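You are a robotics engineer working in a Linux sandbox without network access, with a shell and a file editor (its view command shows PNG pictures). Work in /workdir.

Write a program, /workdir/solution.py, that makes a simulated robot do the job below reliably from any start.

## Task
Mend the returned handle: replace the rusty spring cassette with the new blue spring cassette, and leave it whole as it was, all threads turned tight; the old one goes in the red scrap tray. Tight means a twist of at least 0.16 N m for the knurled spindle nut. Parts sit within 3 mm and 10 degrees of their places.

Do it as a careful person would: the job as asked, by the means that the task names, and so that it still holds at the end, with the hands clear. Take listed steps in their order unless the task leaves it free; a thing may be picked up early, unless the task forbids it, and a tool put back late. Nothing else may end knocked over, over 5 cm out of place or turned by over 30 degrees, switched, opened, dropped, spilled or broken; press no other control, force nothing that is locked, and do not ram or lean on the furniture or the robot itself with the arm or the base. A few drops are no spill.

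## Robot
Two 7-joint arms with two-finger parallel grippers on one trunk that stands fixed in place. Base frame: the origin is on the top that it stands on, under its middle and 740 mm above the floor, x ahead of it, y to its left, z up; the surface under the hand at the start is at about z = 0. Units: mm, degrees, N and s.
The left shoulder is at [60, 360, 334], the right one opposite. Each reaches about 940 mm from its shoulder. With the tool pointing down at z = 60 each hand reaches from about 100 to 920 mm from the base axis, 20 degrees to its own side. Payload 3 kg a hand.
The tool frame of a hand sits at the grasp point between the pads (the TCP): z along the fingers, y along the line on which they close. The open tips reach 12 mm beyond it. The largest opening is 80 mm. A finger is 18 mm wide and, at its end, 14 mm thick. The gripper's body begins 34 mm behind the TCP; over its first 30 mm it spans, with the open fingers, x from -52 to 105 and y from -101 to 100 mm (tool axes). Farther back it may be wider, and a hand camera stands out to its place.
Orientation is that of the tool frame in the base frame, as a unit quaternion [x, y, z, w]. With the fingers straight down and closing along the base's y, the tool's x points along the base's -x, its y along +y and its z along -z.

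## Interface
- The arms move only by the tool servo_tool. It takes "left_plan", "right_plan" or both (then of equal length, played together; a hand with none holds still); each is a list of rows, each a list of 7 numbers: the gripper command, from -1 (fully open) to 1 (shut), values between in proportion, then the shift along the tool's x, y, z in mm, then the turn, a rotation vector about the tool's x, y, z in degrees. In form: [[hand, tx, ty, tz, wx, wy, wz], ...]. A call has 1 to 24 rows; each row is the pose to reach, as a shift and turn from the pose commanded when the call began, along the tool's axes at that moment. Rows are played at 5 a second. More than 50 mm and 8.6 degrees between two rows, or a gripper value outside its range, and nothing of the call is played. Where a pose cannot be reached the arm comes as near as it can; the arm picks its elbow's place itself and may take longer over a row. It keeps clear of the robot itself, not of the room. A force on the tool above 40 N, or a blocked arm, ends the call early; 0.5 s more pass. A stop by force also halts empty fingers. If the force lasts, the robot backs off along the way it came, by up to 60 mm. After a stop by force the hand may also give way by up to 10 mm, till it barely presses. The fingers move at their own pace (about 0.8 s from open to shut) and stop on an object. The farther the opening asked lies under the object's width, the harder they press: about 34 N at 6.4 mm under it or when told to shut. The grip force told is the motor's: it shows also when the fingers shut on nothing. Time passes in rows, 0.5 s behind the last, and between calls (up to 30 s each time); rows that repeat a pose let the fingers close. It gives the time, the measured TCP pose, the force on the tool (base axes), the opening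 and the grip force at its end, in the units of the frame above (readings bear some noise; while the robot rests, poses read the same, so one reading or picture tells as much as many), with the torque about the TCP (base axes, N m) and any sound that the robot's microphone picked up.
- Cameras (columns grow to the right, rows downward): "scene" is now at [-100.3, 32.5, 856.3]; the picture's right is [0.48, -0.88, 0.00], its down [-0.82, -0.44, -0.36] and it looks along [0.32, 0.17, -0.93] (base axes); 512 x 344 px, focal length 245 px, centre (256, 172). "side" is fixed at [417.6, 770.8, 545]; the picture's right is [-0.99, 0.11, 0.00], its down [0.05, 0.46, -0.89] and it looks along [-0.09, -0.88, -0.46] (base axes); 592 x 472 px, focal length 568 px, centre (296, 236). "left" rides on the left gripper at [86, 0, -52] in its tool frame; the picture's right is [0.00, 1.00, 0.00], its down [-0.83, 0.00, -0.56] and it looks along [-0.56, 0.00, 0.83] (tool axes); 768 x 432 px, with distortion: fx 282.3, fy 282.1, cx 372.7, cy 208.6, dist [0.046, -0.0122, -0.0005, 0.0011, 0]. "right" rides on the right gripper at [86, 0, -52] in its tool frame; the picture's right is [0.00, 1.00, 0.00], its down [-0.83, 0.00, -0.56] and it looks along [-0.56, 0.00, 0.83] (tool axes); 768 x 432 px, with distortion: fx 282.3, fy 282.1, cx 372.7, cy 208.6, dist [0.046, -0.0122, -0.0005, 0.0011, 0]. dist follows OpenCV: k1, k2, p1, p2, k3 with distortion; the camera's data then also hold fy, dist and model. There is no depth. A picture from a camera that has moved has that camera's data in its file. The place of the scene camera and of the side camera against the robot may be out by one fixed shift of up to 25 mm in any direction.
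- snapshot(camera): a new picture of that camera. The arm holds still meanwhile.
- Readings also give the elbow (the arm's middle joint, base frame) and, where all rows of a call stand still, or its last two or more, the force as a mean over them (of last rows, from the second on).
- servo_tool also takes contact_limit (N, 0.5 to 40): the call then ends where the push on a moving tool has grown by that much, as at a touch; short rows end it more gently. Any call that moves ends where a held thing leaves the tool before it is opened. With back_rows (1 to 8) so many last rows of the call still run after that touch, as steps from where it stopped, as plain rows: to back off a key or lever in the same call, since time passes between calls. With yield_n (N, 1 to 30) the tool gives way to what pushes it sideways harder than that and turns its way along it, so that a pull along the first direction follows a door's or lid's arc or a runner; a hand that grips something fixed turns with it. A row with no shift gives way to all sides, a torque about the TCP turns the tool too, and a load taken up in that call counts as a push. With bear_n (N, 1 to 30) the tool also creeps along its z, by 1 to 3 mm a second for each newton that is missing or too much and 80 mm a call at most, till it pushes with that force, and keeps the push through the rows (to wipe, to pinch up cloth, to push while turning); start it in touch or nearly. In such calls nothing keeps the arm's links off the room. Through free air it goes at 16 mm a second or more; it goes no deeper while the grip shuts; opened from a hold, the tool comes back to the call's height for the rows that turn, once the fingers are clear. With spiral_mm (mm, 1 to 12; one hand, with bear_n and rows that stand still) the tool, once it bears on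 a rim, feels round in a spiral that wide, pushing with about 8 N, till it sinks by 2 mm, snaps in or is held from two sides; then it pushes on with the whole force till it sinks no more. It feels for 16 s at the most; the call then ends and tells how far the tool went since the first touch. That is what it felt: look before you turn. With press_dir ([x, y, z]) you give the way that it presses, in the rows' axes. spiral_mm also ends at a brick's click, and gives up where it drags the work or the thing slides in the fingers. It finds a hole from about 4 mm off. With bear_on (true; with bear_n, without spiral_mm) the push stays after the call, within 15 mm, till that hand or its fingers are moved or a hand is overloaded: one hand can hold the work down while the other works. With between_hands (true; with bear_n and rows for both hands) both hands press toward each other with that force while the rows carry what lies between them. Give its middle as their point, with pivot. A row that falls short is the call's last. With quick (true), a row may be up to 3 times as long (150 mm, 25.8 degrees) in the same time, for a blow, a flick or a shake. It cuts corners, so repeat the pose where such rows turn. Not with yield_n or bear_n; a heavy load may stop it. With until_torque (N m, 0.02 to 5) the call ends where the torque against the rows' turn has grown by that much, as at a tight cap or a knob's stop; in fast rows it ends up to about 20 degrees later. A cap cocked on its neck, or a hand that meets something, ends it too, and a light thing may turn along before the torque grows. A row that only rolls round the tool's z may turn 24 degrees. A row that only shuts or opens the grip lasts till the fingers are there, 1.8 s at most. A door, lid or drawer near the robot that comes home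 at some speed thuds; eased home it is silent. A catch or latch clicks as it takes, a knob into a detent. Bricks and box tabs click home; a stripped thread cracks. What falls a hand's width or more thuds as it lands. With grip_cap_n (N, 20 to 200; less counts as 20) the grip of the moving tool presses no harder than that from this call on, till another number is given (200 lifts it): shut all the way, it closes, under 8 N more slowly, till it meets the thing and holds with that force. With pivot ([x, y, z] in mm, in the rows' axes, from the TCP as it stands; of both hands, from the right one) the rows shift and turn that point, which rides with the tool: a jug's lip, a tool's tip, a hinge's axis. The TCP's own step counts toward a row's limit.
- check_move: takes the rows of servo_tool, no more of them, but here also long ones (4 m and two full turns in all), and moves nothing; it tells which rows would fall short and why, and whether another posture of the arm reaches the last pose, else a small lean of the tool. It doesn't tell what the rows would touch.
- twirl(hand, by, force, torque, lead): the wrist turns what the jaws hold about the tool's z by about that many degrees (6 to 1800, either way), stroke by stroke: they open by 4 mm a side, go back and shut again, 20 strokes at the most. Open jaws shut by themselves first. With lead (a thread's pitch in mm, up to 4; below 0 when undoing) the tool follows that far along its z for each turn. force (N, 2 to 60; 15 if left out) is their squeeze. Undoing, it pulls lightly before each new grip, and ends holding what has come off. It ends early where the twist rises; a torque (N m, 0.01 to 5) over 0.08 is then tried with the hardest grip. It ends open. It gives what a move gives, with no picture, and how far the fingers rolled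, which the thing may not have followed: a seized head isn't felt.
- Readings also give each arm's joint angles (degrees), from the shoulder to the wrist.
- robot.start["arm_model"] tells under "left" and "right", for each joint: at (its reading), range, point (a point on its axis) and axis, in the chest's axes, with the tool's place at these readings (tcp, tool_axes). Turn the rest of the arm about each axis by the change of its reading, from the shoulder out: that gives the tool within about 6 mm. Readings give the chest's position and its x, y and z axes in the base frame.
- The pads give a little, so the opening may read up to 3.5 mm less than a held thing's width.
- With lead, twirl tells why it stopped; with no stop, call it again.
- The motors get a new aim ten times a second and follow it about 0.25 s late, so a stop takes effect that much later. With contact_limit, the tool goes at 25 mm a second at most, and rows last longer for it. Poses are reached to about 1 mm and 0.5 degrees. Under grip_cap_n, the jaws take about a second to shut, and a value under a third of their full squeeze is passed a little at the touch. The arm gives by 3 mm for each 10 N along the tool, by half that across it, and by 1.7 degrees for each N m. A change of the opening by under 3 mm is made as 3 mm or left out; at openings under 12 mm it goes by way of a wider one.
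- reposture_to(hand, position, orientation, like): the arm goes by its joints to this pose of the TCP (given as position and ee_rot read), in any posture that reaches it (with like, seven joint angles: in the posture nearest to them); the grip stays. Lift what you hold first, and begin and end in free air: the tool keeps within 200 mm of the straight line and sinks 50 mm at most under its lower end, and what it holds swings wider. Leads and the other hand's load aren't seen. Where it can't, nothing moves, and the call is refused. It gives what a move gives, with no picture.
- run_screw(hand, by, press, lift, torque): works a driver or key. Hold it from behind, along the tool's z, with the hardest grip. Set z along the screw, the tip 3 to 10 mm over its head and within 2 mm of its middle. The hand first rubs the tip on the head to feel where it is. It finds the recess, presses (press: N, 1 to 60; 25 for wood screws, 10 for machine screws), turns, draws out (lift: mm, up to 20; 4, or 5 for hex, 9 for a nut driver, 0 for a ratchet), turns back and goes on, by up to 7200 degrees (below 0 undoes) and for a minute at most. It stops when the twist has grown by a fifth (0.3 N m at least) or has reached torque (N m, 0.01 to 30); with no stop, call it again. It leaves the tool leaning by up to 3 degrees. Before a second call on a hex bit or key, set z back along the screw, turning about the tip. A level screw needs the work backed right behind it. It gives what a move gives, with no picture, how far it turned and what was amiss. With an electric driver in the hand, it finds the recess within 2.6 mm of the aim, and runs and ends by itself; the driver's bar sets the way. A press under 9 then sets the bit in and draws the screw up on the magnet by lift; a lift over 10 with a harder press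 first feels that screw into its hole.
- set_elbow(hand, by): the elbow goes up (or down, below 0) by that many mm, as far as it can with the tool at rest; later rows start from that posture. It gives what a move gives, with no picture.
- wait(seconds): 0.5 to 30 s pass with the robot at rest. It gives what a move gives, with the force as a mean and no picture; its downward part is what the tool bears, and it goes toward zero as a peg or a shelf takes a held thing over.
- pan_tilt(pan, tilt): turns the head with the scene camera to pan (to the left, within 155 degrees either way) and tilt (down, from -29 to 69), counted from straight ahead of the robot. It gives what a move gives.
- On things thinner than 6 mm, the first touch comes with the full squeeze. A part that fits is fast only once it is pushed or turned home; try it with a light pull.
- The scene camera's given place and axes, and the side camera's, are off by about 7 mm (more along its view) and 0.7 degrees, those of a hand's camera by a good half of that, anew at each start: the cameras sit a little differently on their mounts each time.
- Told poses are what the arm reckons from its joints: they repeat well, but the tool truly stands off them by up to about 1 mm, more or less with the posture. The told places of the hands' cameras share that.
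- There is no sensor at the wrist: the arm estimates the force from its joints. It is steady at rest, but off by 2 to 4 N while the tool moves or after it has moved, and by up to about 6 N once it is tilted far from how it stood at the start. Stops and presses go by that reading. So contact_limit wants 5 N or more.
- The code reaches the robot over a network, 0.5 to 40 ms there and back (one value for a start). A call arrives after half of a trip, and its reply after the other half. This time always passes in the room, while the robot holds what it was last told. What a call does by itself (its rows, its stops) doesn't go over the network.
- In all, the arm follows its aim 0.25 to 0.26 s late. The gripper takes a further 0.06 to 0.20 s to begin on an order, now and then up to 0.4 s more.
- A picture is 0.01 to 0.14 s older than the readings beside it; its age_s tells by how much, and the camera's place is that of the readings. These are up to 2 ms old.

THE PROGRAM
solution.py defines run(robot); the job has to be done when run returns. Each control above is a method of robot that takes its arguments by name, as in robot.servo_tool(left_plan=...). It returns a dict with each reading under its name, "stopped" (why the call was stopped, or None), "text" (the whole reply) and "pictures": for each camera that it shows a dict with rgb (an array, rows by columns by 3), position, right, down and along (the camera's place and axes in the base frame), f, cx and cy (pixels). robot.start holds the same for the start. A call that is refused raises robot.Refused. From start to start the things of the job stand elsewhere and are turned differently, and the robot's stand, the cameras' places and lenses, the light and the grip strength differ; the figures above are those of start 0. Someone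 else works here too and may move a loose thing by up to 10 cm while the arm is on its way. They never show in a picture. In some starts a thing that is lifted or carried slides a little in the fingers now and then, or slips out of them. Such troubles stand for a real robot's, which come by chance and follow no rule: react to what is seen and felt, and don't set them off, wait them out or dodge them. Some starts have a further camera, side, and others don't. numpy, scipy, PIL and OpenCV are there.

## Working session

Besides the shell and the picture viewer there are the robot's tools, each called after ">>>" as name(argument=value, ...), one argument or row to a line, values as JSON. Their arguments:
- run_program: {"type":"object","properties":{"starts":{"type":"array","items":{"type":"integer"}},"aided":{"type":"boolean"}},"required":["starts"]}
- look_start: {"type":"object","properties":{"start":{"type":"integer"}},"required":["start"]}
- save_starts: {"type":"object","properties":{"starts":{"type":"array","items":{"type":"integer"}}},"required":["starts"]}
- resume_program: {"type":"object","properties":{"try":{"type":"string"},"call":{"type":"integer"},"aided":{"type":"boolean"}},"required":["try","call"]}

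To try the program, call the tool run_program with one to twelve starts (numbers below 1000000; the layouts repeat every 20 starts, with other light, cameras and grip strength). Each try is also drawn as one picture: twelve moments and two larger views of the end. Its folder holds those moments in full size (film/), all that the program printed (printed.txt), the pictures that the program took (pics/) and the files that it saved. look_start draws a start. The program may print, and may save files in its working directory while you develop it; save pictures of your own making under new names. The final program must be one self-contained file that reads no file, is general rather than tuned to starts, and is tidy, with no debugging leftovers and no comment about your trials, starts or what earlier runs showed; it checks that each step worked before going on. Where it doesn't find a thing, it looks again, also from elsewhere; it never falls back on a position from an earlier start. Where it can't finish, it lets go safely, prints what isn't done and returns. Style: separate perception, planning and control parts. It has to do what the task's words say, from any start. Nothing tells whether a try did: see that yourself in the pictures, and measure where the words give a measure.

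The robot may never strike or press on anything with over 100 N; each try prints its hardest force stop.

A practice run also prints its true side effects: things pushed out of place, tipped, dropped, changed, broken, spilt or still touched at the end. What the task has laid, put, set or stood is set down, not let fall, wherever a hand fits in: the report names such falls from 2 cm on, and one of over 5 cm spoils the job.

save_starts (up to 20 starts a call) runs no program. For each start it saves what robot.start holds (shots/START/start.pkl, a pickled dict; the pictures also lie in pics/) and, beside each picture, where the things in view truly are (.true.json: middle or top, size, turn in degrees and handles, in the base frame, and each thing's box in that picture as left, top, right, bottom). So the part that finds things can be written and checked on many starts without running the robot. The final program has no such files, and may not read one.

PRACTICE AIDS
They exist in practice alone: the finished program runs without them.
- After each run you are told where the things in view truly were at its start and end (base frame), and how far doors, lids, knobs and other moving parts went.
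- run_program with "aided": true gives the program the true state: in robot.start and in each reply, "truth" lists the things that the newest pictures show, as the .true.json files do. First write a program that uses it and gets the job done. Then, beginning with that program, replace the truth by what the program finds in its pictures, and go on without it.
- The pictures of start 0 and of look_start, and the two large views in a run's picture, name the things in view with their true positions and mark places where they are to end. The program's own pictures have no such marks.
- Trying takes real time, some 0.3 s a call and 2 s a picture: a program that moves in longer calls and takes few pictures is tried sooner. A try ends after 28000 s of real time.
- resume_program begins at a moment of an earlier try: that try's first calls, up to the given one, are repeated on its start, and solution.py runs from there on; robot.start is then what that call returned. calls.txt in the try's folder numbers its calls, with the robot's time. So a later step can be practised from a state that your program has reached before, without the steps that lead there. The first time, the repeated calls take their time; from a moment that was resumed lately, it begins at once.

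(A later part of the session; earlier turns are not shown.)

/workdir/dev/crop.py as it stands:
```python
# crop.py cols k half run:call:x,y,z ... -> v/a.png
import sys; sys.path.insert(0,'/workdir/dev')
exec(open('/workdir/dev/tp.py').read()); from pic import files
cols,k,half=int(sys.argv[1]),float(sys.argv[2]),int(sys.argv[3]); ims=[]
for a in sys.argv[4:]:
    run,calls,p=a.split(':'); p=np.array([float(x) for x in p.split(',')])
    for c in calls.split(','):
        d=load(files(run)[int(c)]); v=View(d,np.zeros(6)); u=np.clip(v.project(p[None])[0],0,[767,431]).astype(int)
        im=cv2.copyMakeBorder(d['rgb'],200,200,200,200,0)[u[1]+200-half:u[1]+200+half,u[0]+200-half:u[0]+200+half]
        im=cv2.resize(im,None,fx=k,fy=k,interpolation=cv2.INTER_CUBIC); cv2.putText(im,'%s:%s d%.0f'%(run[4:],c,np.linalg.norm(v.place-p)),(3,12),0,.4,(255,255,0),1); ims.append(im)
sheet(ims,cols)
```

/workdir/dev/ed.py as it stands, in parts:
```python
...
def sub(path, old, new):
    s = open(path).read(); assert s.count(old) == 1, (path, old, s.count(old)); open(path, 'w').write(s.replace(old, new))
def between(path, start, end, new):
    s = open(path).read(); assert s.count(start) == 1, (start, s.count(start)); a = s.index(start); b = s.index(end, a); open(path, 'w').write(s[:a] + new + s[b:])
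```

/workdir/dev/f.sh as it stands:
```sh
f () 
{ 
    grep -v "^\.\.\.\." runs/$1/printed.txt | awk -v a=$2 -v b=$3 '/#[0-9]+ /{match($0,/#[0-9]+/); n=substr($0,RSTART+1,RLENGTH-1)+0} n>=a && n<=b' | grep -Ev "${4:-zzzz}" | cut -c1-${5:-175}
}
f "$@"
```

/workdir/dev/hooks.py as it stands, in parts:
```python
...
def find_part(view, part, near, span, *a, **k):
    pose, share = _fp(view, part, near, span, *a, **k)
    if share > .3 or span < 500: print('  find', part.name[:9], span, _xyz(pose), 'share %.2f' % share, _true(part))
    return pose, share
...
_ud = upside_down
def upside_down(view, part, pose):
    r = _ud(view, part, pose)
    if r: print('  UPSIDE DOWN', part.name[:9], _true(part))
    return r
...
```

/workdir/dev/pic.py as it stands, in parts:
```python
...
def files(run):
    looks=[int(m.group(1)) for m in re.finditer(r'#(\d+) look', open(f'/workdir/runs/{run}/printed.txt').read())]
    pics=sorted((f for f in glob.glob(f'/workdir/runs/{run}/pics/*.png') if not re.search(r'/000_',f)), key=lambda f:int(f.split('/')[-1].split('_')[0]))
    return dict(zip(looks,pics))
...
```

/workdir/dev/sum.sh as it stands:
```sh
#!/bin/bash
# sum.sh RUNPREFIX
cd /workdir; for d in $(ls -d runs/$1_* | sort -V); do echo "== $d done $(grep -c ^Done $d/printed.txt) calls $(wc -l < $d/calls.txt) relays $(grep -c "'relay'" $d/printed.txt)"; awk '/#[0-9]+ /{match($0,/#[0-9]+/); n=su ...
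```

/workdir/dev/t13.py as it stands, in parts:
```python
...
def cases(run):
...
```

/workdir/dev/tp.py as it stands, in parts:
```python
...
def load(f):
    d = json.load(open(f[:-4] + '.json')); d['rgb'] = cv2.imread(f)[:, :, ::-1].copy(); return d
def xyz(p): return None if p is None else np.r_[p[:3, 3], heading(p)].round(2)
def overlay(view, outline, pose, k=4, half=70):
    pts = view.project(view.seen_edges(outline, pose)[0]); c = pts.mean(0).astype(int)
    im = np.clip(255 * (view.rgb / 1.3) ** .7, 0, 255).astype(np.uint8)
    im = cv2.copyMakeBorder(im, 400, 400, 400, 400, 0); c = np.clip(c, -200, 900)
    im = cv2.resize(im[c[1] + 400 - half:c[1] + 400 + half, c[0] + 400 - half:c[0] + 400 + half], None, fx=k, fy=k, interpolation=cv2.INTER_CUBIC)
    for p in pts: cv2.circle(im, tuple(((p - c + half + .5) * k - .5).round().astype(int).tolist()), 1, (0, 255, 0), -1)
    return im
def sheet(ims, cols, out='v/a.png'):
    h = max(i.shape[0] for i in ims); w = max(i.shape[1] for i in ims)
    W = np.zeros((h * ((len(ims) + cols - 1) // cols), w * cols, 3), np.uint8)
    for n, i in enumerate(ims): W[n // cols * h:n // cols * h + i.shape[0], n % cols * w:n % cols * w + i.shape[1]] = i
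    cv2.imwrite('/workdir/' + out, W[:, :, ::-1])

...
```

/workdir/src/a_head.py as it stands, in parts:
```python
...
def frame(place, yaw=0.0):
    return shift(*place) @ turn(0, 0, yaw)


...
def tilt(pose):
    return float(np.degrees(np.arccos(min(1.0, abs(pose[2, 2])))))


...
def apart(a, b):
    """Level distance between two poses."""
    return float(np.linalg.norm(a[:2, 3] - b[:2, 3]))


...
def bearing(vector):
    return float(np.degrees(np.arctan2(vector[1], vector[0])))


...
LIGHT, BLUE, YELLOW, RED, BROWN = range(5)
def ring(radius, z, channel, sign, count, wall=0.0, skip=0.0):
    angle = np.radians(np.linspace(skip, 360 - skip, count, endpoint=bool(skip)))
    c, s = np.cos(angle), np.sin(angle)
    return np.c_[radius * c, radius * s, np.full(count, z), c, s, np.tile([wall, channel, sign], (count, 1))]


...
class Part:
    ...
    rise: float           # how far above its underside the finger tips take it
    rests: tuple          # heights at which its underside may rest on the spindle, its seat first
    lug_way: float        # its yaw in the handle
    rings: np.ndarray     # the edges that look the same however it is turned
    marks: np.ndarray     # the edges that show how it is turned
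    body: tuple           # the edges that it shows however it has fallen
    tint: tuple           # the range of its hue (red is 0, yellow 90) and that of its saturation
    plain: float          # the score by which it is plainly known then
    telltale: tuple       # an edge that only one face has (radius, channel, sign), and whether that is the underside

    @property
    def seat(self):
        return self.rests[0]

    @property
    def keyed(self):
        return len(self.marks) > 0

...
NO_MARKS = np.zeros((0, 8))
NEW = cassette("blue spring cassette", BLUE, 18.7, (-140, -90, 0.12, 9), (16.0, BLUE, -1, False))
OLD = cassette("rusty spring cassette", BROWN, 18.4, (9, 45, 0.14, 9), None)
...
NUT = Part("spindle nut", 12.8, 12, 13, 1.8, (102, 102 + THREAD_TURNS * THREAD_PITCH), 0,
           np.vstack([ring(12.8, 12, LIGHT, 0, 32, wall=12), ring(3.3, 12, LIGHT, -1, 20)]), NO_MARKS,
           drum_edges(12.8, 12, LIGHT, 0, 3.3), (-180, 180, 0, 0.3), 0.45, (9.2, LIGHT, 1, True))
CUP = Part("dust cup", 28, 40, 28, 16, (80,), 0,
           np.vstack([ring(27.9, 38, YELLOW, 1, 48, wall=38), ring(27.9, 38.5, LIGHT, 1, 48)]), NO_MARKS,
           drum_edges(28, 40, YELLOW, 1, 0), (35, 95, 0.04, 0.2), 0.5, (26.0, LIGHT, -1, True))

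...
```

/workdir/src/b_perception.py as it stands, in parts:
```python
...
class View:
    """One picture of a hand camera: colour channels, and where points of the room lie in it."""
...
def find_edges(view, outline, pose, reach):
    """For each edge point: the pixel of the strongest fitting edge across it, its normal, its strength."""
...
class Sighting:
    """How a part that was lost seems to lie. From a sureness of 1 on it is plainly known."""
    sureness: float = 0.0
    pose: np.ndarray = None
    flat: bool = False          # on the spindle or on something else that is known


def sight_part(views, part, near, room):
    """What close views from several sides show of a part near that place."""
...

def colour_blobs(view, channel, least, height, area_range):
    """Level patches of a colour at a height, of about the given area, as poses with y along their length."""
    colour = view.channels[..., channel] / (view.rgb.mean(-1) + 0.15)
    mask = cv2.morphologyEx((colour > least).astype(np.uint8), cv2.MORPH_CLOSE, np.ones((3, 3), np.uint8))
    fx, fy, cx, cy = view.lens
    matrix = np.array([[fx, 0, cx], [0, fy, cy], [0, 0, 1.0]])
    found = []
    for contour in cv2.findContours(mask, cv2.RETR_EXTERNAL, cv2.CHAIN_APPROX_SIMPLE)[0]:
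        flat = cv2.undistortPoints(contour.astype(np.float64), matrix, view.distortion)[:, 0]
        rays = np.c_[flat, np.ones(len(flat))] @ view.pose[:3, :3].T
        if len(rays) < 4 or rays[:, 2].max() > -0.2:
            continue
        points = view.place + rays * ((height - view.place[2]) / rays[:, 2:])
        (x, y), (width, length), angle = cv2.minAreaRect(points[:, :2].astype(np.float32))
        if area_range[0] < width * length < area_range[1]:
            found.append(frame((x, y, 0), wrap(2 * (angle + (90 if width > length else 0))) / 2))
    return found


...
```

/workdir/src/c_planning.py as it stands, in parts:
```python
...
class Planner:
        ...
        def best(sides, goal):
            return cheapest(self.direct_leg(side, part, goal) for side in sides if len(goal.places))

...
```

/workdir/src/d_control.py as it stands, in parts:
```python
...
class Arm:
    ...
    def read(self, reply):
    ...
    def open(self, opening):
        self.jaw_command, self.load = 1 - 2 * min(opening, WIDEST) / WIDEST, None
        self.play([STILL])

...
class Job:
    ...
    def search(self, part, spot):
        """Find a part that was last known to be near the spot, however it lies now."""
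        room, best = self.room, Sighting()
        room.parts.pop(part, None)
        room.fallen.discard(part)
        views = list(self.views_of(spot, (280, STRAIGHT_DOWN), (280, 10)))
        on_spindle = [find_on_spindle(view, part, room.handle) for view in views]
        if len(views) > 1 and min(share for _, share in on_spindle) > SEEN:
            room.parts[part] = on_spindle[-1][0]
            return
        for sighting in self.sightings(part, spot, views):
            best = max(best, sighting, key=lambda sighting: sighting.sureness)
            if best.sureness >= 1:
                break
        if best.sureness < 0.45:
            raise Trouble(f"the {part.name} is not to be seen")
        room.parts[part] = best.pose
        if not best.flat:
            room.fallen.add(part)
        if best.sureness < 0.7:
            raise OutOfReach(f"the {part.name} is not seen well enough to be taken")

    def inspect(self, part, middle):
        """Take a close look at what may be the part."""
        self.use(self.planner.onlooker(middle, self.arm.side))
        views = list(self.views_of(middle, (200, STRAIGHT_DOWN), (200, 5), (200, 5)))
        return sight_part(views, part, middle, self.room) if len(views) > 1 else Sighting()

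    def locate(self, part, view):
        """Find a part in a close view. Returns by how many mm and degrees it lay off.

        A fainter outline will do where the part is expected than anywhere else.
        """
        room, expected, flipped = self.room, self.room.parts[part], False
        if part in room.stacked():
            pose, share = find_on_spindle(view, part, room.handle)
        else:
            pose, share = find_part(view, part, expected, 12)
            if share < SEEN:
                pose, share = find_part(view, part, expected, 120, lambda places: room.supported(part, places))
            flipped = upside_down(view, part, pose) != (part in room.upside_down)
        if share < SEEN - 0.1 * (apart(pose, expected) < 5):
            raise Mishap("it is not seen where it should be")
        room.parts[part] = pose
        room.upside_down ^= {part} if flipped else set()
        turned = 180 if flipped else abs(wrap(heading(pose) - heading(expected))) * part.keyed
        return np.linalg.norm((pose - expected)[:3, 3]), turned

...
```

View /workdir/v/a.png

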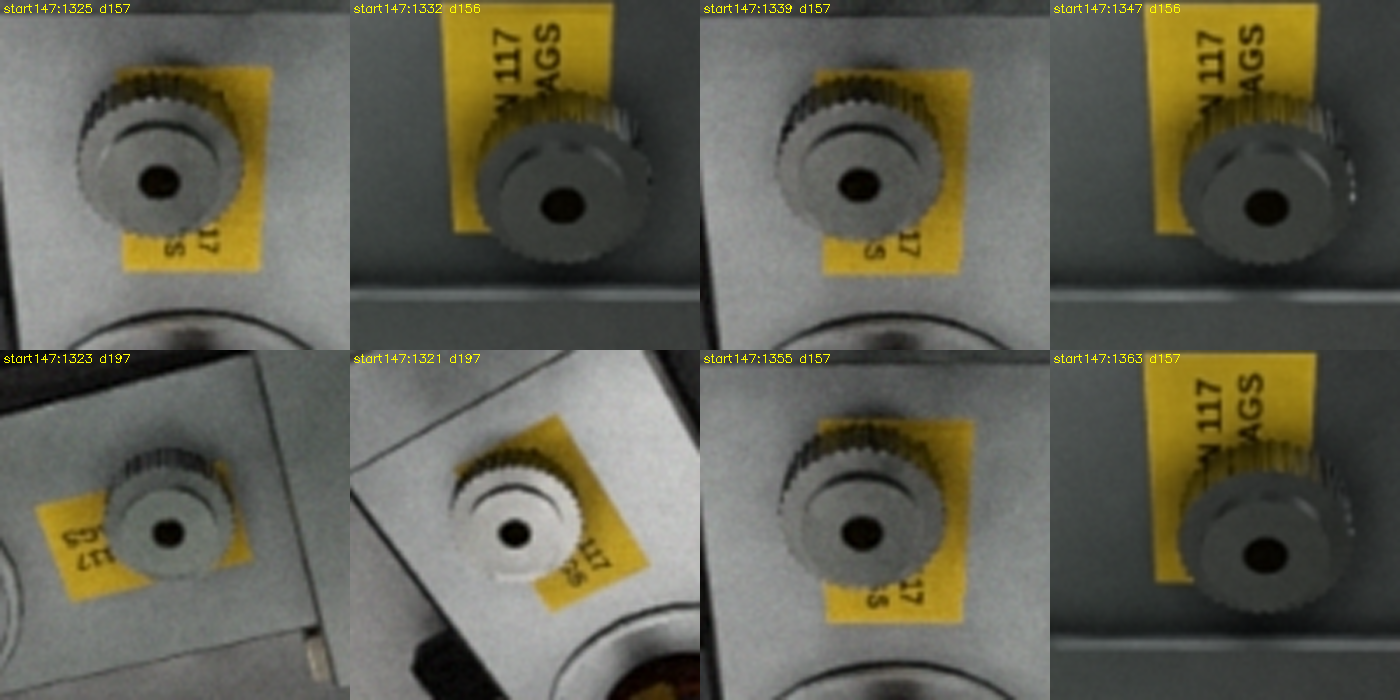

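```bash
cd /workdir; cat dev/pic.py | head -30; cat > dev/t58.py <<'EOF'
# telltale strength in the inspect views
import sys; sys.path.insert(0,'/workdir/dev')
exec(open('/workdir/dev/tp.py').read()); from pic import files
parts={p.name:p for p in (NUT,NEW,CUP)}
def strength(view, part, pose):
    radius, channel, sign, underneath = part.telltale
    near_arc = ring(radius, part.height, channel, sign, 15, skip=135)
    return np.median(find_edges(view, near_arc, frame(pose[:3, 3], bearing(pose[:3, 3] - view.place)), 2.5)[2])
out=[]
for f in sorted(glob.glob('/workdir/runs/04*/cases.pkl')+glob.glob('/workdir/runs/03[4-9]*/cases.pkl')):
    run=f.split('/')[-2]
    try: cases=pickle.load(open(f,'rb')); fs=files(run)
    except Exception as e: continue
    seen=[]
    for c in cases:
        if not c['close'] or c['part'] not in parts or c['places'] is None or not len(c['places']): continue
        part=parts[c['part']]
        try: views=[View(load(fs[n]),me) for n,me in c['views']]
        except Exception as e: continue
        mid=c['places'][:len(c['places'])//2].mean(0); mid[2]=np.median(c['places'][:len(c['places'])//2,2])
        fits=[find_part(v,part,frame(mid),12) for v in views]
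        if np.median([s for _,s in fits])<0.55 or max(apart(p,fits[0][0]) for p,_ in fits)>2.5: continue
        if any(np.linalg.norm(mid-s)<3 for s in seen): continue
        seen.append(mid)
        t=c['true']
        print(run,part.name[:7],[n for n,_ in c['views']],fits[0][0][:3,3].round(),np.round([strength(v,part,p) for v,(p,_) in zip(views,fits)],2),t and (t['centre'],t['tilt']),flush=True)
EOF
OMP_NUM_THREADS=1 timeout 550 python3 dev/t58.py
```

```text
# pic.py cols scale run:call ... -> v/a.png ; call = hook number
import sys, glob, re, cv2, numpy as np
def files(run):
    looks=[int(m.group(1)) for m in re.finditer(r'#(\d+) look', open(f'/workdir/runs/{run}/printed.txt').read())]
    pics=sorted((f for f in glob.glob(f'/workdir/runs/{run}/pics/*.png') if not re.search(r'/000_',f)), key=lambda f:int(f.split('/')[-1].split('_')[0]))
    return dict(zip(looks,pics))
if __name__=='__main__':
    cols,scale=int(sys.argv[1]),float(sys.argv[2]); ims=[]
    for a in sys.argv[3:]:
        run,calls=a.split(':')
        for c in calls.split(','):
            im=cv2.resize(cv2.imread(files(run)[int(c)]),None,fx=scale,fy=scale,interpolation=cv2.INTER_AREA)
            cv2.putText(im,run+':'+c,(4,14),0,.45,(0,255,255),1); ims.append(im)
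    h,w=ims[0].shape[:2]; W=np.zeros((h*((len(ims)+cols-1)//cols),w*cols,3),np.uint8)
    for n,i in enumerate(ims): W[n//cols*h:n//cols*h+h,n%cols*w:n%cols*w+w]=i
    cv2.imwrite('/workdir/v/a.png',W)
034_start27 blue sp [107, 109, 111] [ 359. -276.    0.] [0.38 0.42 0.4 ] ([358.0, -279.0, 7.0], 0)
034_start28 dust cu [395, 399, 401] [  99. -160.    0.] [0. 0. 0.] ([100.0, -160.0, 20.0], 0)
034_start39 blue sp [157, 159, 161] [416. 230.   0.] [0.49 0.5  0.49] ([414.0, 231.0, 7.0], 0)
035_start40 blue sp [198, 203, 208] [  20. -158.    0.] [0.39 0.48 0.49] ([23.0, -157.0, 7.0], 0)
035_start40 dust cu [345, 347, 349] [ 300. -320.    0.] [0. 0. 0.] ([301.0, -321.0, 20.0], 0)
035_start45 blue sp [105, 110, 112] [ 195. -249.    0.] [0.41 0.47 0.45] ([192.0, -250.0, 7.0], 0)
035_start46 blue sp [140, 142, 144] [219. -14.   0.] [0.42 0.39 0.45] ([216.0, -17.0, 7.0], 0)
035_start55 blue sp [128, 132, 136] [379. 242.   0.] [0.47 0.48 0.49] ([376.0, 244.0, 7.0], 0)
035_start55 spindle [216, 219, 221] [250.  85.  80.] [0.01 0.01 0.02] ([250.0, 85.0, 86.0], 0)
035_start58 blue sp [104, 108, 110] [342. -69.   0.] [0.41 0.4  0.36] ([340.0, -72.0, 7.0], 0)
036_start65 blue sp [111, 116, 118] [ 194. -250.    0.] [0.38 0.39 0.46] ([192.0, -250.0, 7.0], 0)
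036_start65 blue sp [166, 168, 170] [ 356. -229.    0.] [0.37 0.42 0.44] ([353.0, -228.0, 7.0], 0)
036_start75 blue sp [214, 216, 218] [ 100. -121.    0.] [0.38 0.43 0.49] ([103.0, -119.0, 7.0], 0)
036_start75 blue sp [267, 270, 272] [  99. -120.    0.] [0.37 0.47 0.52] ([102.0, -120.0, 7.0], 0)
036_start75 blue sp [287, 289, 294] [ 68. -79.   0.] [0.39 0.44 0.48] ([71.0, -79.0, 7.0], 0)
036_start75 blue sp [330, 332, 336] [378. 360.   0.] [0.47 0.48 0.5 ] ([376.0, 359.0, 7.0], 0)
036_start77 dust cu [198, 200, 202] [250. -19.  80.] [0.11 0.   0.  ] ([250.0, -20.0, 100.0], 0)
036_start77 dust cu [206, 208, 210] [248. -19.  80.] [0. 0. 0.] ([250.0, -20.0, 100.0], 0)
036_start77 dust cu [219, 221, 223] [250. -19.  80.] [0. 0. 0.] ([250.0, -20.0, 100.0], 0)
038_start80 dust cu [51, 54, 58] [ 349. -193.    0.] [0.38 0.69 0.6 ] None
038_start80 dust cu [119, 122, 124] [341. 240.   0.] [0. 0. 0.] ([340.0, 240.0, 20.0], 0)
038_start80 spindle [333, 336, 338] [271. -64.   0.] [0.   0.09 0.53] ([270.0, -64.0, 6.0], 180)
038_start80 spindle [369, 372, 374] [ 291. -130.    0.] [0.04 0.28 0.43] ([290.0, -131.0, 6.0], 180)
038_start80 spindle [457, 460, 462] [299. 159.   0.] [0.   0.01 0.01] ([299.0, 159.0, 6.0], 0)
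038_start80 spindle [523, 526, 528] [ 305. -286.    0.] [0.   0.08 0.38] ([304.0, -286.0, 6.0], 180)
039_start100 blue sp [226, 229, 231] [ -56. -110.    0.] [0.42 0.5  0.5 ] ([-54.0, -110.0, 7.0], 0)
039_start100 blue sp [242, 247, 249] [ -56. -111.    0.] [0.45 0.44 0.5 ] ([-54.0, -110.0, 7.0], 0)
039_start105 blue sp [108, 113, 115] [ 195. -250.    0.] [0.37 0.42 0.43] ([192.0, -250.0, 7.0], 0)
039_start112 dust cu [183, 185, 187] [142. -80.   0.] [0. 0. 0.] ([141.0, -80.0, 20.0], 0)
039_start112 dust cu [213, 215, 217] [138. -80.   0.] [0. 0. 0.] ([137.0, -80.0, 20.0], 0)
039_start93 blue sp [112, 114, 116] [ 127. -127.    0.] [0.43 0.53 0.5 ] ([130.0, -126.0, 7.0], 0)
041_start13 spindle [127, 131, 133] [272. -60.  80.] [0.   0.   0.01] ([272.0, -60.0, 86.0], 0)
041_start13 spindle [201, 205, 207] [328. -77.  80.] [0. 0. 0.] ([328.0, -76.0, 86.0], 0)
041_start13 spindle [274, 277, 279] [413. -57.   0.] [0.02 0.02 0.  ] ([412.0, -56.0, 6.0], 0)
041_start14 spindle [91, 94, 96] [261. 114.  80.] [0.02 0.3  0.07] ([262.0, 115.0, 89.0], 166)
041_start18 spindle [121, 124, 126] [ 275. -119.   80.] [0. 0. 0.] ([274.0, -119.0, 86.0], 0)
041_start8 spindle [132, 135, 137] [274. -23.  80.] [0.   0.02 0.  ] ([274.0, -23.0, 86.0], 0)
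043_start121 dust cu [172, 174, 176] [300. -24.  80.] [0. 0. 0.] ([300.0, -20.0, 100.0], 0)
043_start121 dust cu [696, 698, 700] [300. -22.  80.] [0. 0. 0.] ([300.0, -20.0, 100.0], 0)
047_start141 spindle [146, 148, 150] [279.  36.  80.] [0.   0.01 0.  ] ([278.0, 36.0, 86.0], 0)
047_start141 spindle [283, 286, 288] [327.  30.  80.] [0.   0.01 0.01] ([326.0, 30.0, 86.0], 0)
047_start143 spindle [206, 209, 211] [274. -11.  80.] [0.   0.01 0.01] ([273.0, -10.0, 86.0], 0)
047_start143 spindle [274, 277, 279] [273. -23.  80.] [0. 0. 0.] ([272.0, -22.0, 86.0], 0)
047_start144 spindle [144, 147, 149] [332.  24.  80.] [0.   0.01 0.01] ([331.0, 24.0, 86.0], 0)
047_start144 spindle [196, 199, 201] [301.  25.  80.] [0. 0. 0.] ([300.0, 25.0, 86.0], 0)
047_start144 spindle [263, 266, 268] [321.  26.  80.] [0.01 0.01 0.  ] ([321.0, 27.0, 86.0], 0)
047_start144 spindle [332, 335, 337] [320.  21.  80.] [0.   0.01 0.02] ([320.0, 21.0, 86.0], 0)
047_start147 spindle [146, 148, 150] [269.  29.  80.] [0.   0.   0.01] ([271.0, 30.0, 86.0], 0)
047_start147 spindle [262, 265, 267] [329.  21.  80.] [0.   0.01 0.03] ([330.0, 21.0, 86.0], 0)
047_start147 spindle [330, 332, 334] [294.  46.  80.] [0.   0.44 0.24] None
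047_start149 spindle [346, 349, 351] [302.  32.  80.] [0. 0. 0.] ([302.0, 32.0, 86.0], 0)
047_start152 spindle [146, 148, 150] [278.  42.  80.] [0.01 0.   0.  ] ([278.0, 42.0, 86.0], 0)
047_start153 spindle [152, 156, 158] [298. -67.  80.] [0.   0.   0.01] ([298.0, -67.0, 86.0], 0)
047_start153 spindle [224, 227, 229] [331. -61.  80.] [0. 0. 0.] ([330.0, -61.0, 86.0], 0)
047_start153 spindle [295, 299, 301] [271. -57.  80.] [0.   0.   0.01] ([271.0, -56.0, 86.0], 0)
047_start159 spindle [310, 314, 316] [171. 101.   0.] [0.   0.   0.01] ([169.0, 104.0, 10.0], 33)
```

```bash
cd /workdir; cat > dev/t59.py <<'EOF'
import sys,re; sys.path.insert(0,'/workdir/dev')
exec(open('/workdir/dev/tp.py').read()); from pic import files
def strength(view, part, pose):
    radius, channel, sign, underneath = part.telltale
    near_arc = ring(radius, part.height, channel, sign, 15, skip=135)
    return np.median(find_edges(view, near_arc, frame(pose[:3, 3], bearing(pose[:3, 3] - view.place)), 2.5)[2])
res={}
for d in sorted(glob.glob('/workdir/runs/04[0-7]_*')+glob.glob('/workdir/runs/03[5689]_*')):
    run=d.split('/')[-1]
    try: fs=files(run); L=open(d+'/printed.txt').read().split('\n')
    except Exception: continue
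    k=0
    for i,l in enumerate(L[:-2]):
        m=re.search(r'#(\d+) look',l); f=re.search(r'find (spindle n|dust cup|blue spri) 12 \(([-\d.]+) ([-\d.]+) ([-\d.]+) .*share ([\d.]+) ?(TRUE.* t(\d+))?',L[i+1])
        if not m or not f or 'find' in L[i+2] or float(f.group(5))<.5 or int(m.group(1)) not in fs: continue
        k+=1
        if k>24: break
        part={'s':NUT,'d':CUP,'b':NEW}[f.group(1)[0]]
        v=View(load(fs[int(m.group(1))]),np.zeros(6)); pose,sh=find_part(v,part,frame([float(f.group(j)) for j in (2,3,4)]),5)
        res.setdefault((part.name,'?' if f.group(7) is None else 'down' if int(f.group(7))>90 else 'up'),[]).append((round(strength(v,part,pose),2),run[:3]+run[9:],int(m.group(1))))
for k,v in sorted(res.items()):
    s=np.array([x[0] for x in v]); print(k,len(v),np.percentile(s,[0,10,50,90,99,100]),sorted(v)[-5:] if k[0][0]!='b' else sorted(v)[:5])
    if k[1]!='up' and len(v)<60: print('   ',sorted(v))
EOF
OMP_NUM_THREADS=1 timeout 570 python3 dev/t59.py
```

```text
('blue spring cassette', 'up') 220 [0.   0.   0.44 0.51 0.58 0.58] [(np.float64(0.0), '03550', 109), (np.float64(0.0), '03550', 112), (np.float64(0.0), '03557', 117), (np.float64(0.0), '03557', 130), (np.float64(0.0), '03557', 133)]
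('dust cup', '?') 2 [0.71 0.71 0.71 0.71 0.71 0.71] [(np.float64(0.71), '03880', 60), (np.float64(0.71), '03880', 62)]
    [(np.float64(0.71), '03880', 60), (np.float64(0.71), '03880', 62)]
('dust cup', 'up') 137 [0.   0.   0.   0.01 0.02 0.04] [(np.float64(0.02), '03576', 169), (np.float64(0.02), '03880', 687), (np.float64(0.02), '043120', 47), (np.float64(0.02), '047148', 67), (np.float64(0.04), '03576', 34)]
('spindle nut', '?') 16 [0.   0.01 0.09 0.4  0.4  0.4 ] [(np.float64(0.37), '047147', 364), (np.float64(0.38), '047147', 426), (np.float64(0.39), '047147', 350), (np.float64(0.4), '047147', 336), (np.float64(0.4), '047147', 412)]
    [(np.float64(0.0), '047154', 288), (np.float64(0.0), '047156', 259), (np.float64(0.01), '047147', 447), (np.float64(0.02), '047147', 433), (np.float64(0.04), '047147', 357), (np.float64(0.05), '047147', 418), (np.float64(0.06), '047147', 343), (np.float64(0.09), '047147', 371), (np.float64(0.09), '047156', 257), (np.float64(0.33), '047147', 488), (np.float64(0.34), '047147', 440), (np.float64(0.37), '047147', 364), (np.float64(0.38), '047147', 426), (np.float64(0.39), '047147', 350), (np.float64(0.4), '047147', 336), (np.float64(0.4), '047147', 412)]
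('spindle nut', 'down') 6 [0.   0.07 0.46 0.48 0.5  0.5 ] [(np.float64(0.15), '047156', 247), (np.float64(0.45), '03880', 376), (np.float64(0.46), '03880', 378), (np.float64(0.47), '03880', 532), (np.float64(0.5), '03880', 534)]
    [(np.float64(0.0), '03880', 342), (np.float64(0.15), '047156', 247), (np.float64(0.45), '03880', 376), (np.float64(0.46), '03880', 378), (np.float64(0.47), '03880', 532), (np.float64(0.5), '03880', 534)]
('spindle nut', 'up') 264 [0.   0.   0.01 0.02 0.02 0.03] [(np.float64(0.02), '047156', 143), (np.float64(0.02), '047159', 154), (np.float64(0.03), '043135', 164), (np.float64(0.03), '045132', 127), (np.float64(0.03), '047156', 192)]
```

```bash
cd /workdir; dev/f.sh 035_start50 108 113 repos | cut -c1-150; dev/f.sh 035_start57 116 134 "repos|servo" | cut -c1-150
```

```text
   #108 376s l servo1  (300.8 -281.3 90.9 y-30.1 t0.1) f[-1,0,0] op57.4/0  
   #109 look left 
  find blue spri 12 (300.5 -281.0 0.0 y25.3 t0.0) share 0.91 TRUE [304.0, -280.0, 7.0] y26.0 t0
  leg blue spri ('left', '(300.5 -281.0 15.5 y25.3 t0.0)', 'aside 0', 'direct', 'cost 0.0') 0.1s
   #112 look left 
  find blue spri 12 (300.8 -280.8 0.0 y26.1 t0.0) share 0.99 TRUE [304.0, -280.0, 7.0] y26.0 t0
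   #113 380s l servo1  (300.7 -281.2 90.7 y25.2 t0.1) f[0,1,0] op57.4/0  
   #117 look left 
  find blue spri 12 (114.5 24.5 0.0 y88.0 t0.0) share 0.94 TRUE [115.0, 28.0, 7.0] y88.0 t0
   #130 look left 
  find blue spri 12 (301.4 -283.4 0.0 y120.3 t0.0) share 0.94 TRUE [300.0, -280.0, 7.0] y121.0 t0
  leg blue spri ('left', '(301.4 -283.4 15.5 y120.3 t0.0)', 'aside 0', 'direct', 'cost 0.0') 0.1s
   #133 look left 
  find blue spri 12 (301.0 -283.3 0.0 y121.4 t0.0) share 0.98 TRUE [300.0, -280.0, 7.0] y121.0 t0
```

```bash
cd /workdir; OMP_NUM_THREADS=1 python3 dev/crop.py 4 2.5 60 035_start50:109,112:301,-281,10 035_start57:117:114,24,10 035_start57:130,133:301,-283,10 035_start55:128:379,242,10 035_start55:132,136:379,242,10;  dev/sum.sh 035 | grep -v " look " | head -30
```

```text
== runs/035_start40 done 9 calls 372 relays 4
   #130 The rusty: the tray has been moved.
   #185    REFUSED reposture_to left [ 37. -30. 388.] [ 93. -30.   0. 140.   0.  70.   2.] it found no way there; nothing moved
   #191 The blue: the hand fell short of its place.
   #337 The dust cup: it has slipped out of the fingers.
== runs/035_start45 done 9 calls 215 relays 2
   #84    REFUSED reposture_to right [155. 239. 290.] [ 67.  15.  17. 105. -11.  65. -98.] it found no way there; nothing moved
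   #88 The blue: the hand fell short of its place.
== runs/035_start46 done 5 calls 218 relays 1
   #81 The rusty: the tray has been moved.
   #130 The blue: the jaws did not close on it.
   #212 Stopped: the blue is not to be seen. Not done: fit the blue cassette; fit the stop cam; fit the nut and turn it tight; press on the dust cup.
== runs/035_start49 done 9 calls 167 relays 0
== runs/035_start50 done 9 calls 191 relays 1
== runs/035_start52 done 9 calls 165 relays 1
== runs/035_start54 done 1 calls 125 relays 0
   #32 The dust cup: something is in the way.
   #37 The dust cup: something is in the way.
   #44 The dust cup: something is in the way.
   #49 The dust cup: something is in the way.
   #54 The dust cup: something is in the way.
   #62 The dust cup: something is in the way.
   #67 The dust cup: something is in the way.
   #75 The dust cup: something is in the way.
   #80 The dust cup: something is in the way.
   #85 The dust cup: something is in the way.
   #90 The dust cup: something is in the way.
   #98 The dust cup: something is in the way.
== runs/035_start55 done 9 calls 293 relays 4
   #118 The blue: it has slipped out of the fingers.
```

View /workdir/v/a.png

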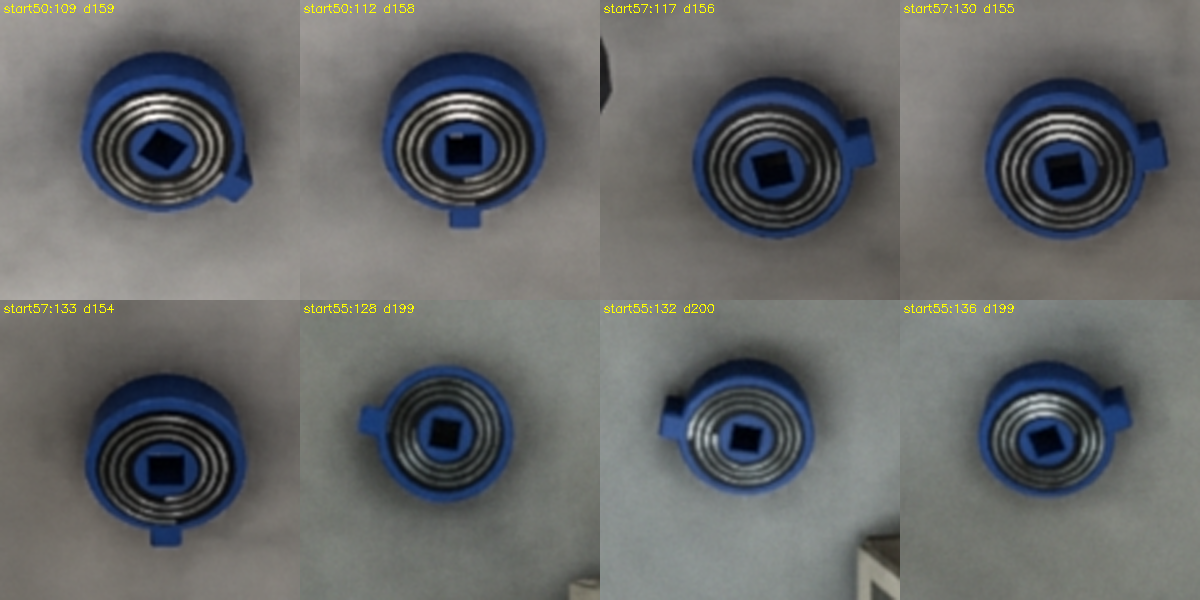

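```bash
cd /workdir; cp -r src bak/src_047; grep -l "UPSIDE DOWN" runs/*/printed.txt | xargs grep -H "UPSIDE DOWN" | sed 's/printed.txt//' | awk '{$1=$1};1' | sort | uniq -c | cut -c1-120 | head -20
cat > /tmp/e.py <<'EOF'
exec(open('dev/ed.py').read())
sub(H, '''    telltale: tuple       # an edge that only one face has (radius, channel, sign), and whether that is the underside
''', '''    telltale: tuple       # an edge of one face only (radius, channel, sign, least step), and if that is the underside
''')
sub(H, '(16.0, BLUE, -1, False)', '(16.0, BLUE, -1, 0.15, False)')
sub(H, '(9.2, LIGHT, 1, True)', '(9.2, LIGHT, 1, 0.07, True)')
sub(H, '(26.0, LIGHT, -1, True)', '(26.0, LIGHT, -1, 0.2, True)')
between(B, 'def upside_down(view', 'def colour_blobs', '''def upside_down(views, part, pose):
    """Whether a part that lies level shows its underside. From some sides the light hides the edge that tells."""
    if part.telltale is None or tilt(pose) > 1:
        return False
    radius, channel, sign, least, underneath = part.telltale
    near_arc = ring(radius, part.height, channel, sign, 15, skip=135)
    places = [find_part(view, part, pose, 3)[0][:3, 3] for view in views]
    steps = [np.median(find_edges(view, near_arc, frame(place, bearing(place - view.place)), 2.5)[2])
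             for view, place in zip(views, places)]
    return (max(steps) > least) == underneath


''')
sub(B, '''    flat: bool = False          # on the spindle or on something else that is known
''', '''    flat: bool = False          # on the spindle or on something else that is known
    upside_down: bool = False
''')
sub(C, '''        return sight_part(views, part, middle, self.room) if len(views) > 1 else Sighting()
''', '''        sighting = sight_part(views, part, middle, self.room) if len(views) > 1 else Sighting()
        if sighting.sureness > 0 and apart(sighting.pose, self.room.handle) > 6:
            sighting.upside_down = upside_down(views, part, sighting.pose)
        return sighting
''')
sub(C, '''            room.fallen.add(part)
''', '''            room.fallen.add(part)
        if best.upside_down:
            room.upside_down.add(part)
''')
sub(C, '''            flipped = upside_down(view, part, pose) != (part in room.upside_down)
''', '''            flipped = part not in room.upside_down and upside_down([view], part, pose)
''')
sub(C, '''        room.upside_down ^= {part} if flipped else set()
''', '''        if flipped:
            room.upside_down.add(part)
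''')
EOF
python3 /tmp/e.py; cat dev/ed.py; awk 'length>120 {print FILENAME": "FNR": "$0}' src/*.py; sed -i 's/frame(\[float(f.group(j)) for j in (2,3,4)\]),5)/frame([float(f.group(j)) for j in (2,3,4)]),14)/; s/radius, channel, sign, underneath/radius, channel, sign, _, underneath/' dev/t59.py dev/t58.py
```

```text
      2 runs/029_start12/: UPSIDE DOWN dust cup TRUE [152.0, -99.0, 20.0] y-109.0 t180
      2 runs/029_start12/: UPSIDE DOWN dust cup TRUE [174.0, -62.0, 20.0] y-90.0 t180
      2 runs/033_start3/: UPSIDE DOWN dust cup
      1 runs/033_start7/: UPSIDE DOWN dust cup TRUE [132.0, -80.0, 20.0] y89.0 t180
      2 runs/033_start7/: UPSIDE DOWN spindle n TRUE [302.0, 35.0, 86.0] y-170.0 t180
      2 runs/038_start80/: UPSIDE DOWN dust cup
      2 runs/038_start80/: UPSIDE DOWN spindle n TRUE [290.0, -131.0, 6.0] y32.0 t180
      2 runs/038_start80/: UPSIDE DOWN spindle n TRUE [304.0, -286.0, 6.0] y-120.0 t180
     42 runs/047_start147/: UPSIDE DOWN spindle n
P, C, B, H = 'src/c_planning.py', 'src/d_control.py', 'src/b_perception.py', 'src/a_head.py'
def sub(path, old, new):
    s = open(path).read(); assert s.count(old) == 1, (path, old, s.count(old)); open(path, 'w').write(s.replace(old, new))
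def between(path, start, end, new):
    s = open(path).read(); assert s.count(start) == 1, (start, s.count(start)); a = s.index(start); b = s.index(end, a); open(path, 'w').write(s[:a] + new + s[b:])
src/c_planning.py: 544:         solids = [solid for solid in room.trunk() + room.furniture() + room.loose([part]) if top(solid) > pose[2, 3] + 2]
```

```bash
cd /workdir; OMP_NUM_THREADS=1 timeout 570 python3 dev/t59.py | cut -c1-330
```

```text
('blue spring cassette', 'up') 220 [0.   0.   0.44 0.51 0.58 0.58] [(np.float64(0.0), '03550', 109), (np.float64(0.0), '03550', 112), (np.float64(0.0), '03557', 117), (np.float64(0.0), '03557', 130), (np.float64(0.0), '03557', 133)]
('dust cup', '?') 2 [0.71 0.71 0.71 0.71 0.71 0.71] [(np.float64(0.71), '03880', 60), (np.float64(0.71), '03880', 62)]
    [(np.float64(0.71), '03880', 60), (np.float64(0.71), '03880', 62)]
('dust cup', 'up') 137 [0.   0.   0.   0.01 0.02 0.04] [(np.float64(0.02), '03576', 169), (np.float64(0.02), '03880', 687), (np.float64(0.02), '043120', 47), (np.float64(0.02), '047148', 67), (np.float64(0.04), '03576', 34)]
('spindle nut', '?') 16 [0.   0.01 0.09 0.4  0.4  0.4 ] [(np.float64(0.37), '047147', 364), (np.float64(0.38), '047147', 426), (np.float64(0.39), '047147', 350), (np.float64(0.4), '047147', 336), (np.float64(0.4), '047147', 412)]
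    [(np.float64(0.0), '047154', 288), (np.float64(0.0), '047156', 259), (np.float64(0.01), '047147', 447), (np.float64(0.02), '047147', 433), (np.float64(0.04), '047147', 357), (np.float64(0.05), '047147', 418), (np.float64(0.06), '047147', 343), (np.float64(0.09), '047147', 371), (np.float64(0.09), '047156', 257), (np.float64(
('spindle nut', 'down') 6 [0.   0.07 0.46 0.48 0.5  0.5 ] [(np.float64(0.15), '047156', 247), (np.float64(0.45), '03880', 376), (np.float64(0.46), '03880', 378), (np.float64(0.47), '03880', 532), (np.float64(0.5), '03880', 534)]
    [(np.float64(0.0), '03880', 342), (np.float64(0.15), '047156', 247), (np.float64(0.45), '03880', 376), (np.float64(0.46), '03880', 378), (np.float64(0.47), '03880', 532), (np.float64(0.5), '03880', 534)]
('spindle nut', 'up') 264 [0.   0.   0.01 0.02 0.02 0.03] [(np.float64(0.02), '047154', 228), (np.float64(0.02), '047159', 154), (np.float64(0.03), '043135', 164), (np.float64(0.03), '045132', 127), (np.float64(0.03), '047156', 192)]
```

```bash
cd /workdir; cat > dev/t60.py <<'EOF'
import sys,re; sys.path.insert(0,'/workdir/dev')
exec(open('/workdir/dev/tp.py').read()); from pic import files
ims=[]
for run,c,p in (('035_start50',109,(300.5,-281,0)),('035_start57',117,(114.5,24.5,0)),('035_start57',133,(301,-283,0)),('035_start55',132,(379,242,0))):
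    v=View(load(files(run)[c]),np.zeros(6)); pose,sh=find_part(v,NEW,frame(p),12)
    arc=ring(16.0,13,BLUE,-1,15,skip=135); fr=frame(pose[:3,3],bearing(pose[:3,3]-v.place))
    print(run,c,xyz(pose),round(sh,2),find_edges(v,arc,fr,2.5)[2].round(2), upside_down([v],NEW,pose)); ims.append(overlay(v,arc,fr,4,50))
sheet(ims,4)
EOF
OMP_NUM_THREADS=1 python3 dev/t60.py; grep -n "telltale\|16.0, BLUE" runs/035_start50/solution.py | head
```

```text
035_start50 109 [ 299.08 -276.92    0.     23.07] 0.45 [0.   0.   0.   0.   0.   0.   0.   0.   0.   0.47 0.46 0.46 0.45 0.46 0.47] True
035_start57 117 [116.41  27.87   0.    82.9 ] 0.41 [0.51 0.   0.   0.   0.   0.   0.   0.   0.   0.   0.   0.   0.   0.   0.  ] True
035_start57 133 [ 298.19 -283.45    0.    122.  ] 0.43 [0. 0. 0. 0. 0. 0. 0. 0. 0. 0. 0. 0. 0. 0. 0.] True
035_start55 132 [378.98 247.73   0.   156.49] 0.89 [0.48 0.48 0.47 0.45 0.44 0.48 0.49 0.49 0.48 0.47 0.48 0.48 0.48 0.5  0.48] False
163:    telltale: tuple       # an edge that only one face has (radius, channel, sign), and whether that is the underside
195:def cassette(name, channel, tint, telltale):
199:                drum_edges(18.7, 13, channel, 1, 4.7), tint, 0.8, telltale)
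219:NEW = cassette("blue spring cassette", BLUE, (-140, -90, 0.12, 9), (16.0, BLUE, -1, False))
593:    if part.telltale is None:
595:    radius, channel, sign, underneath = part.telltale
```

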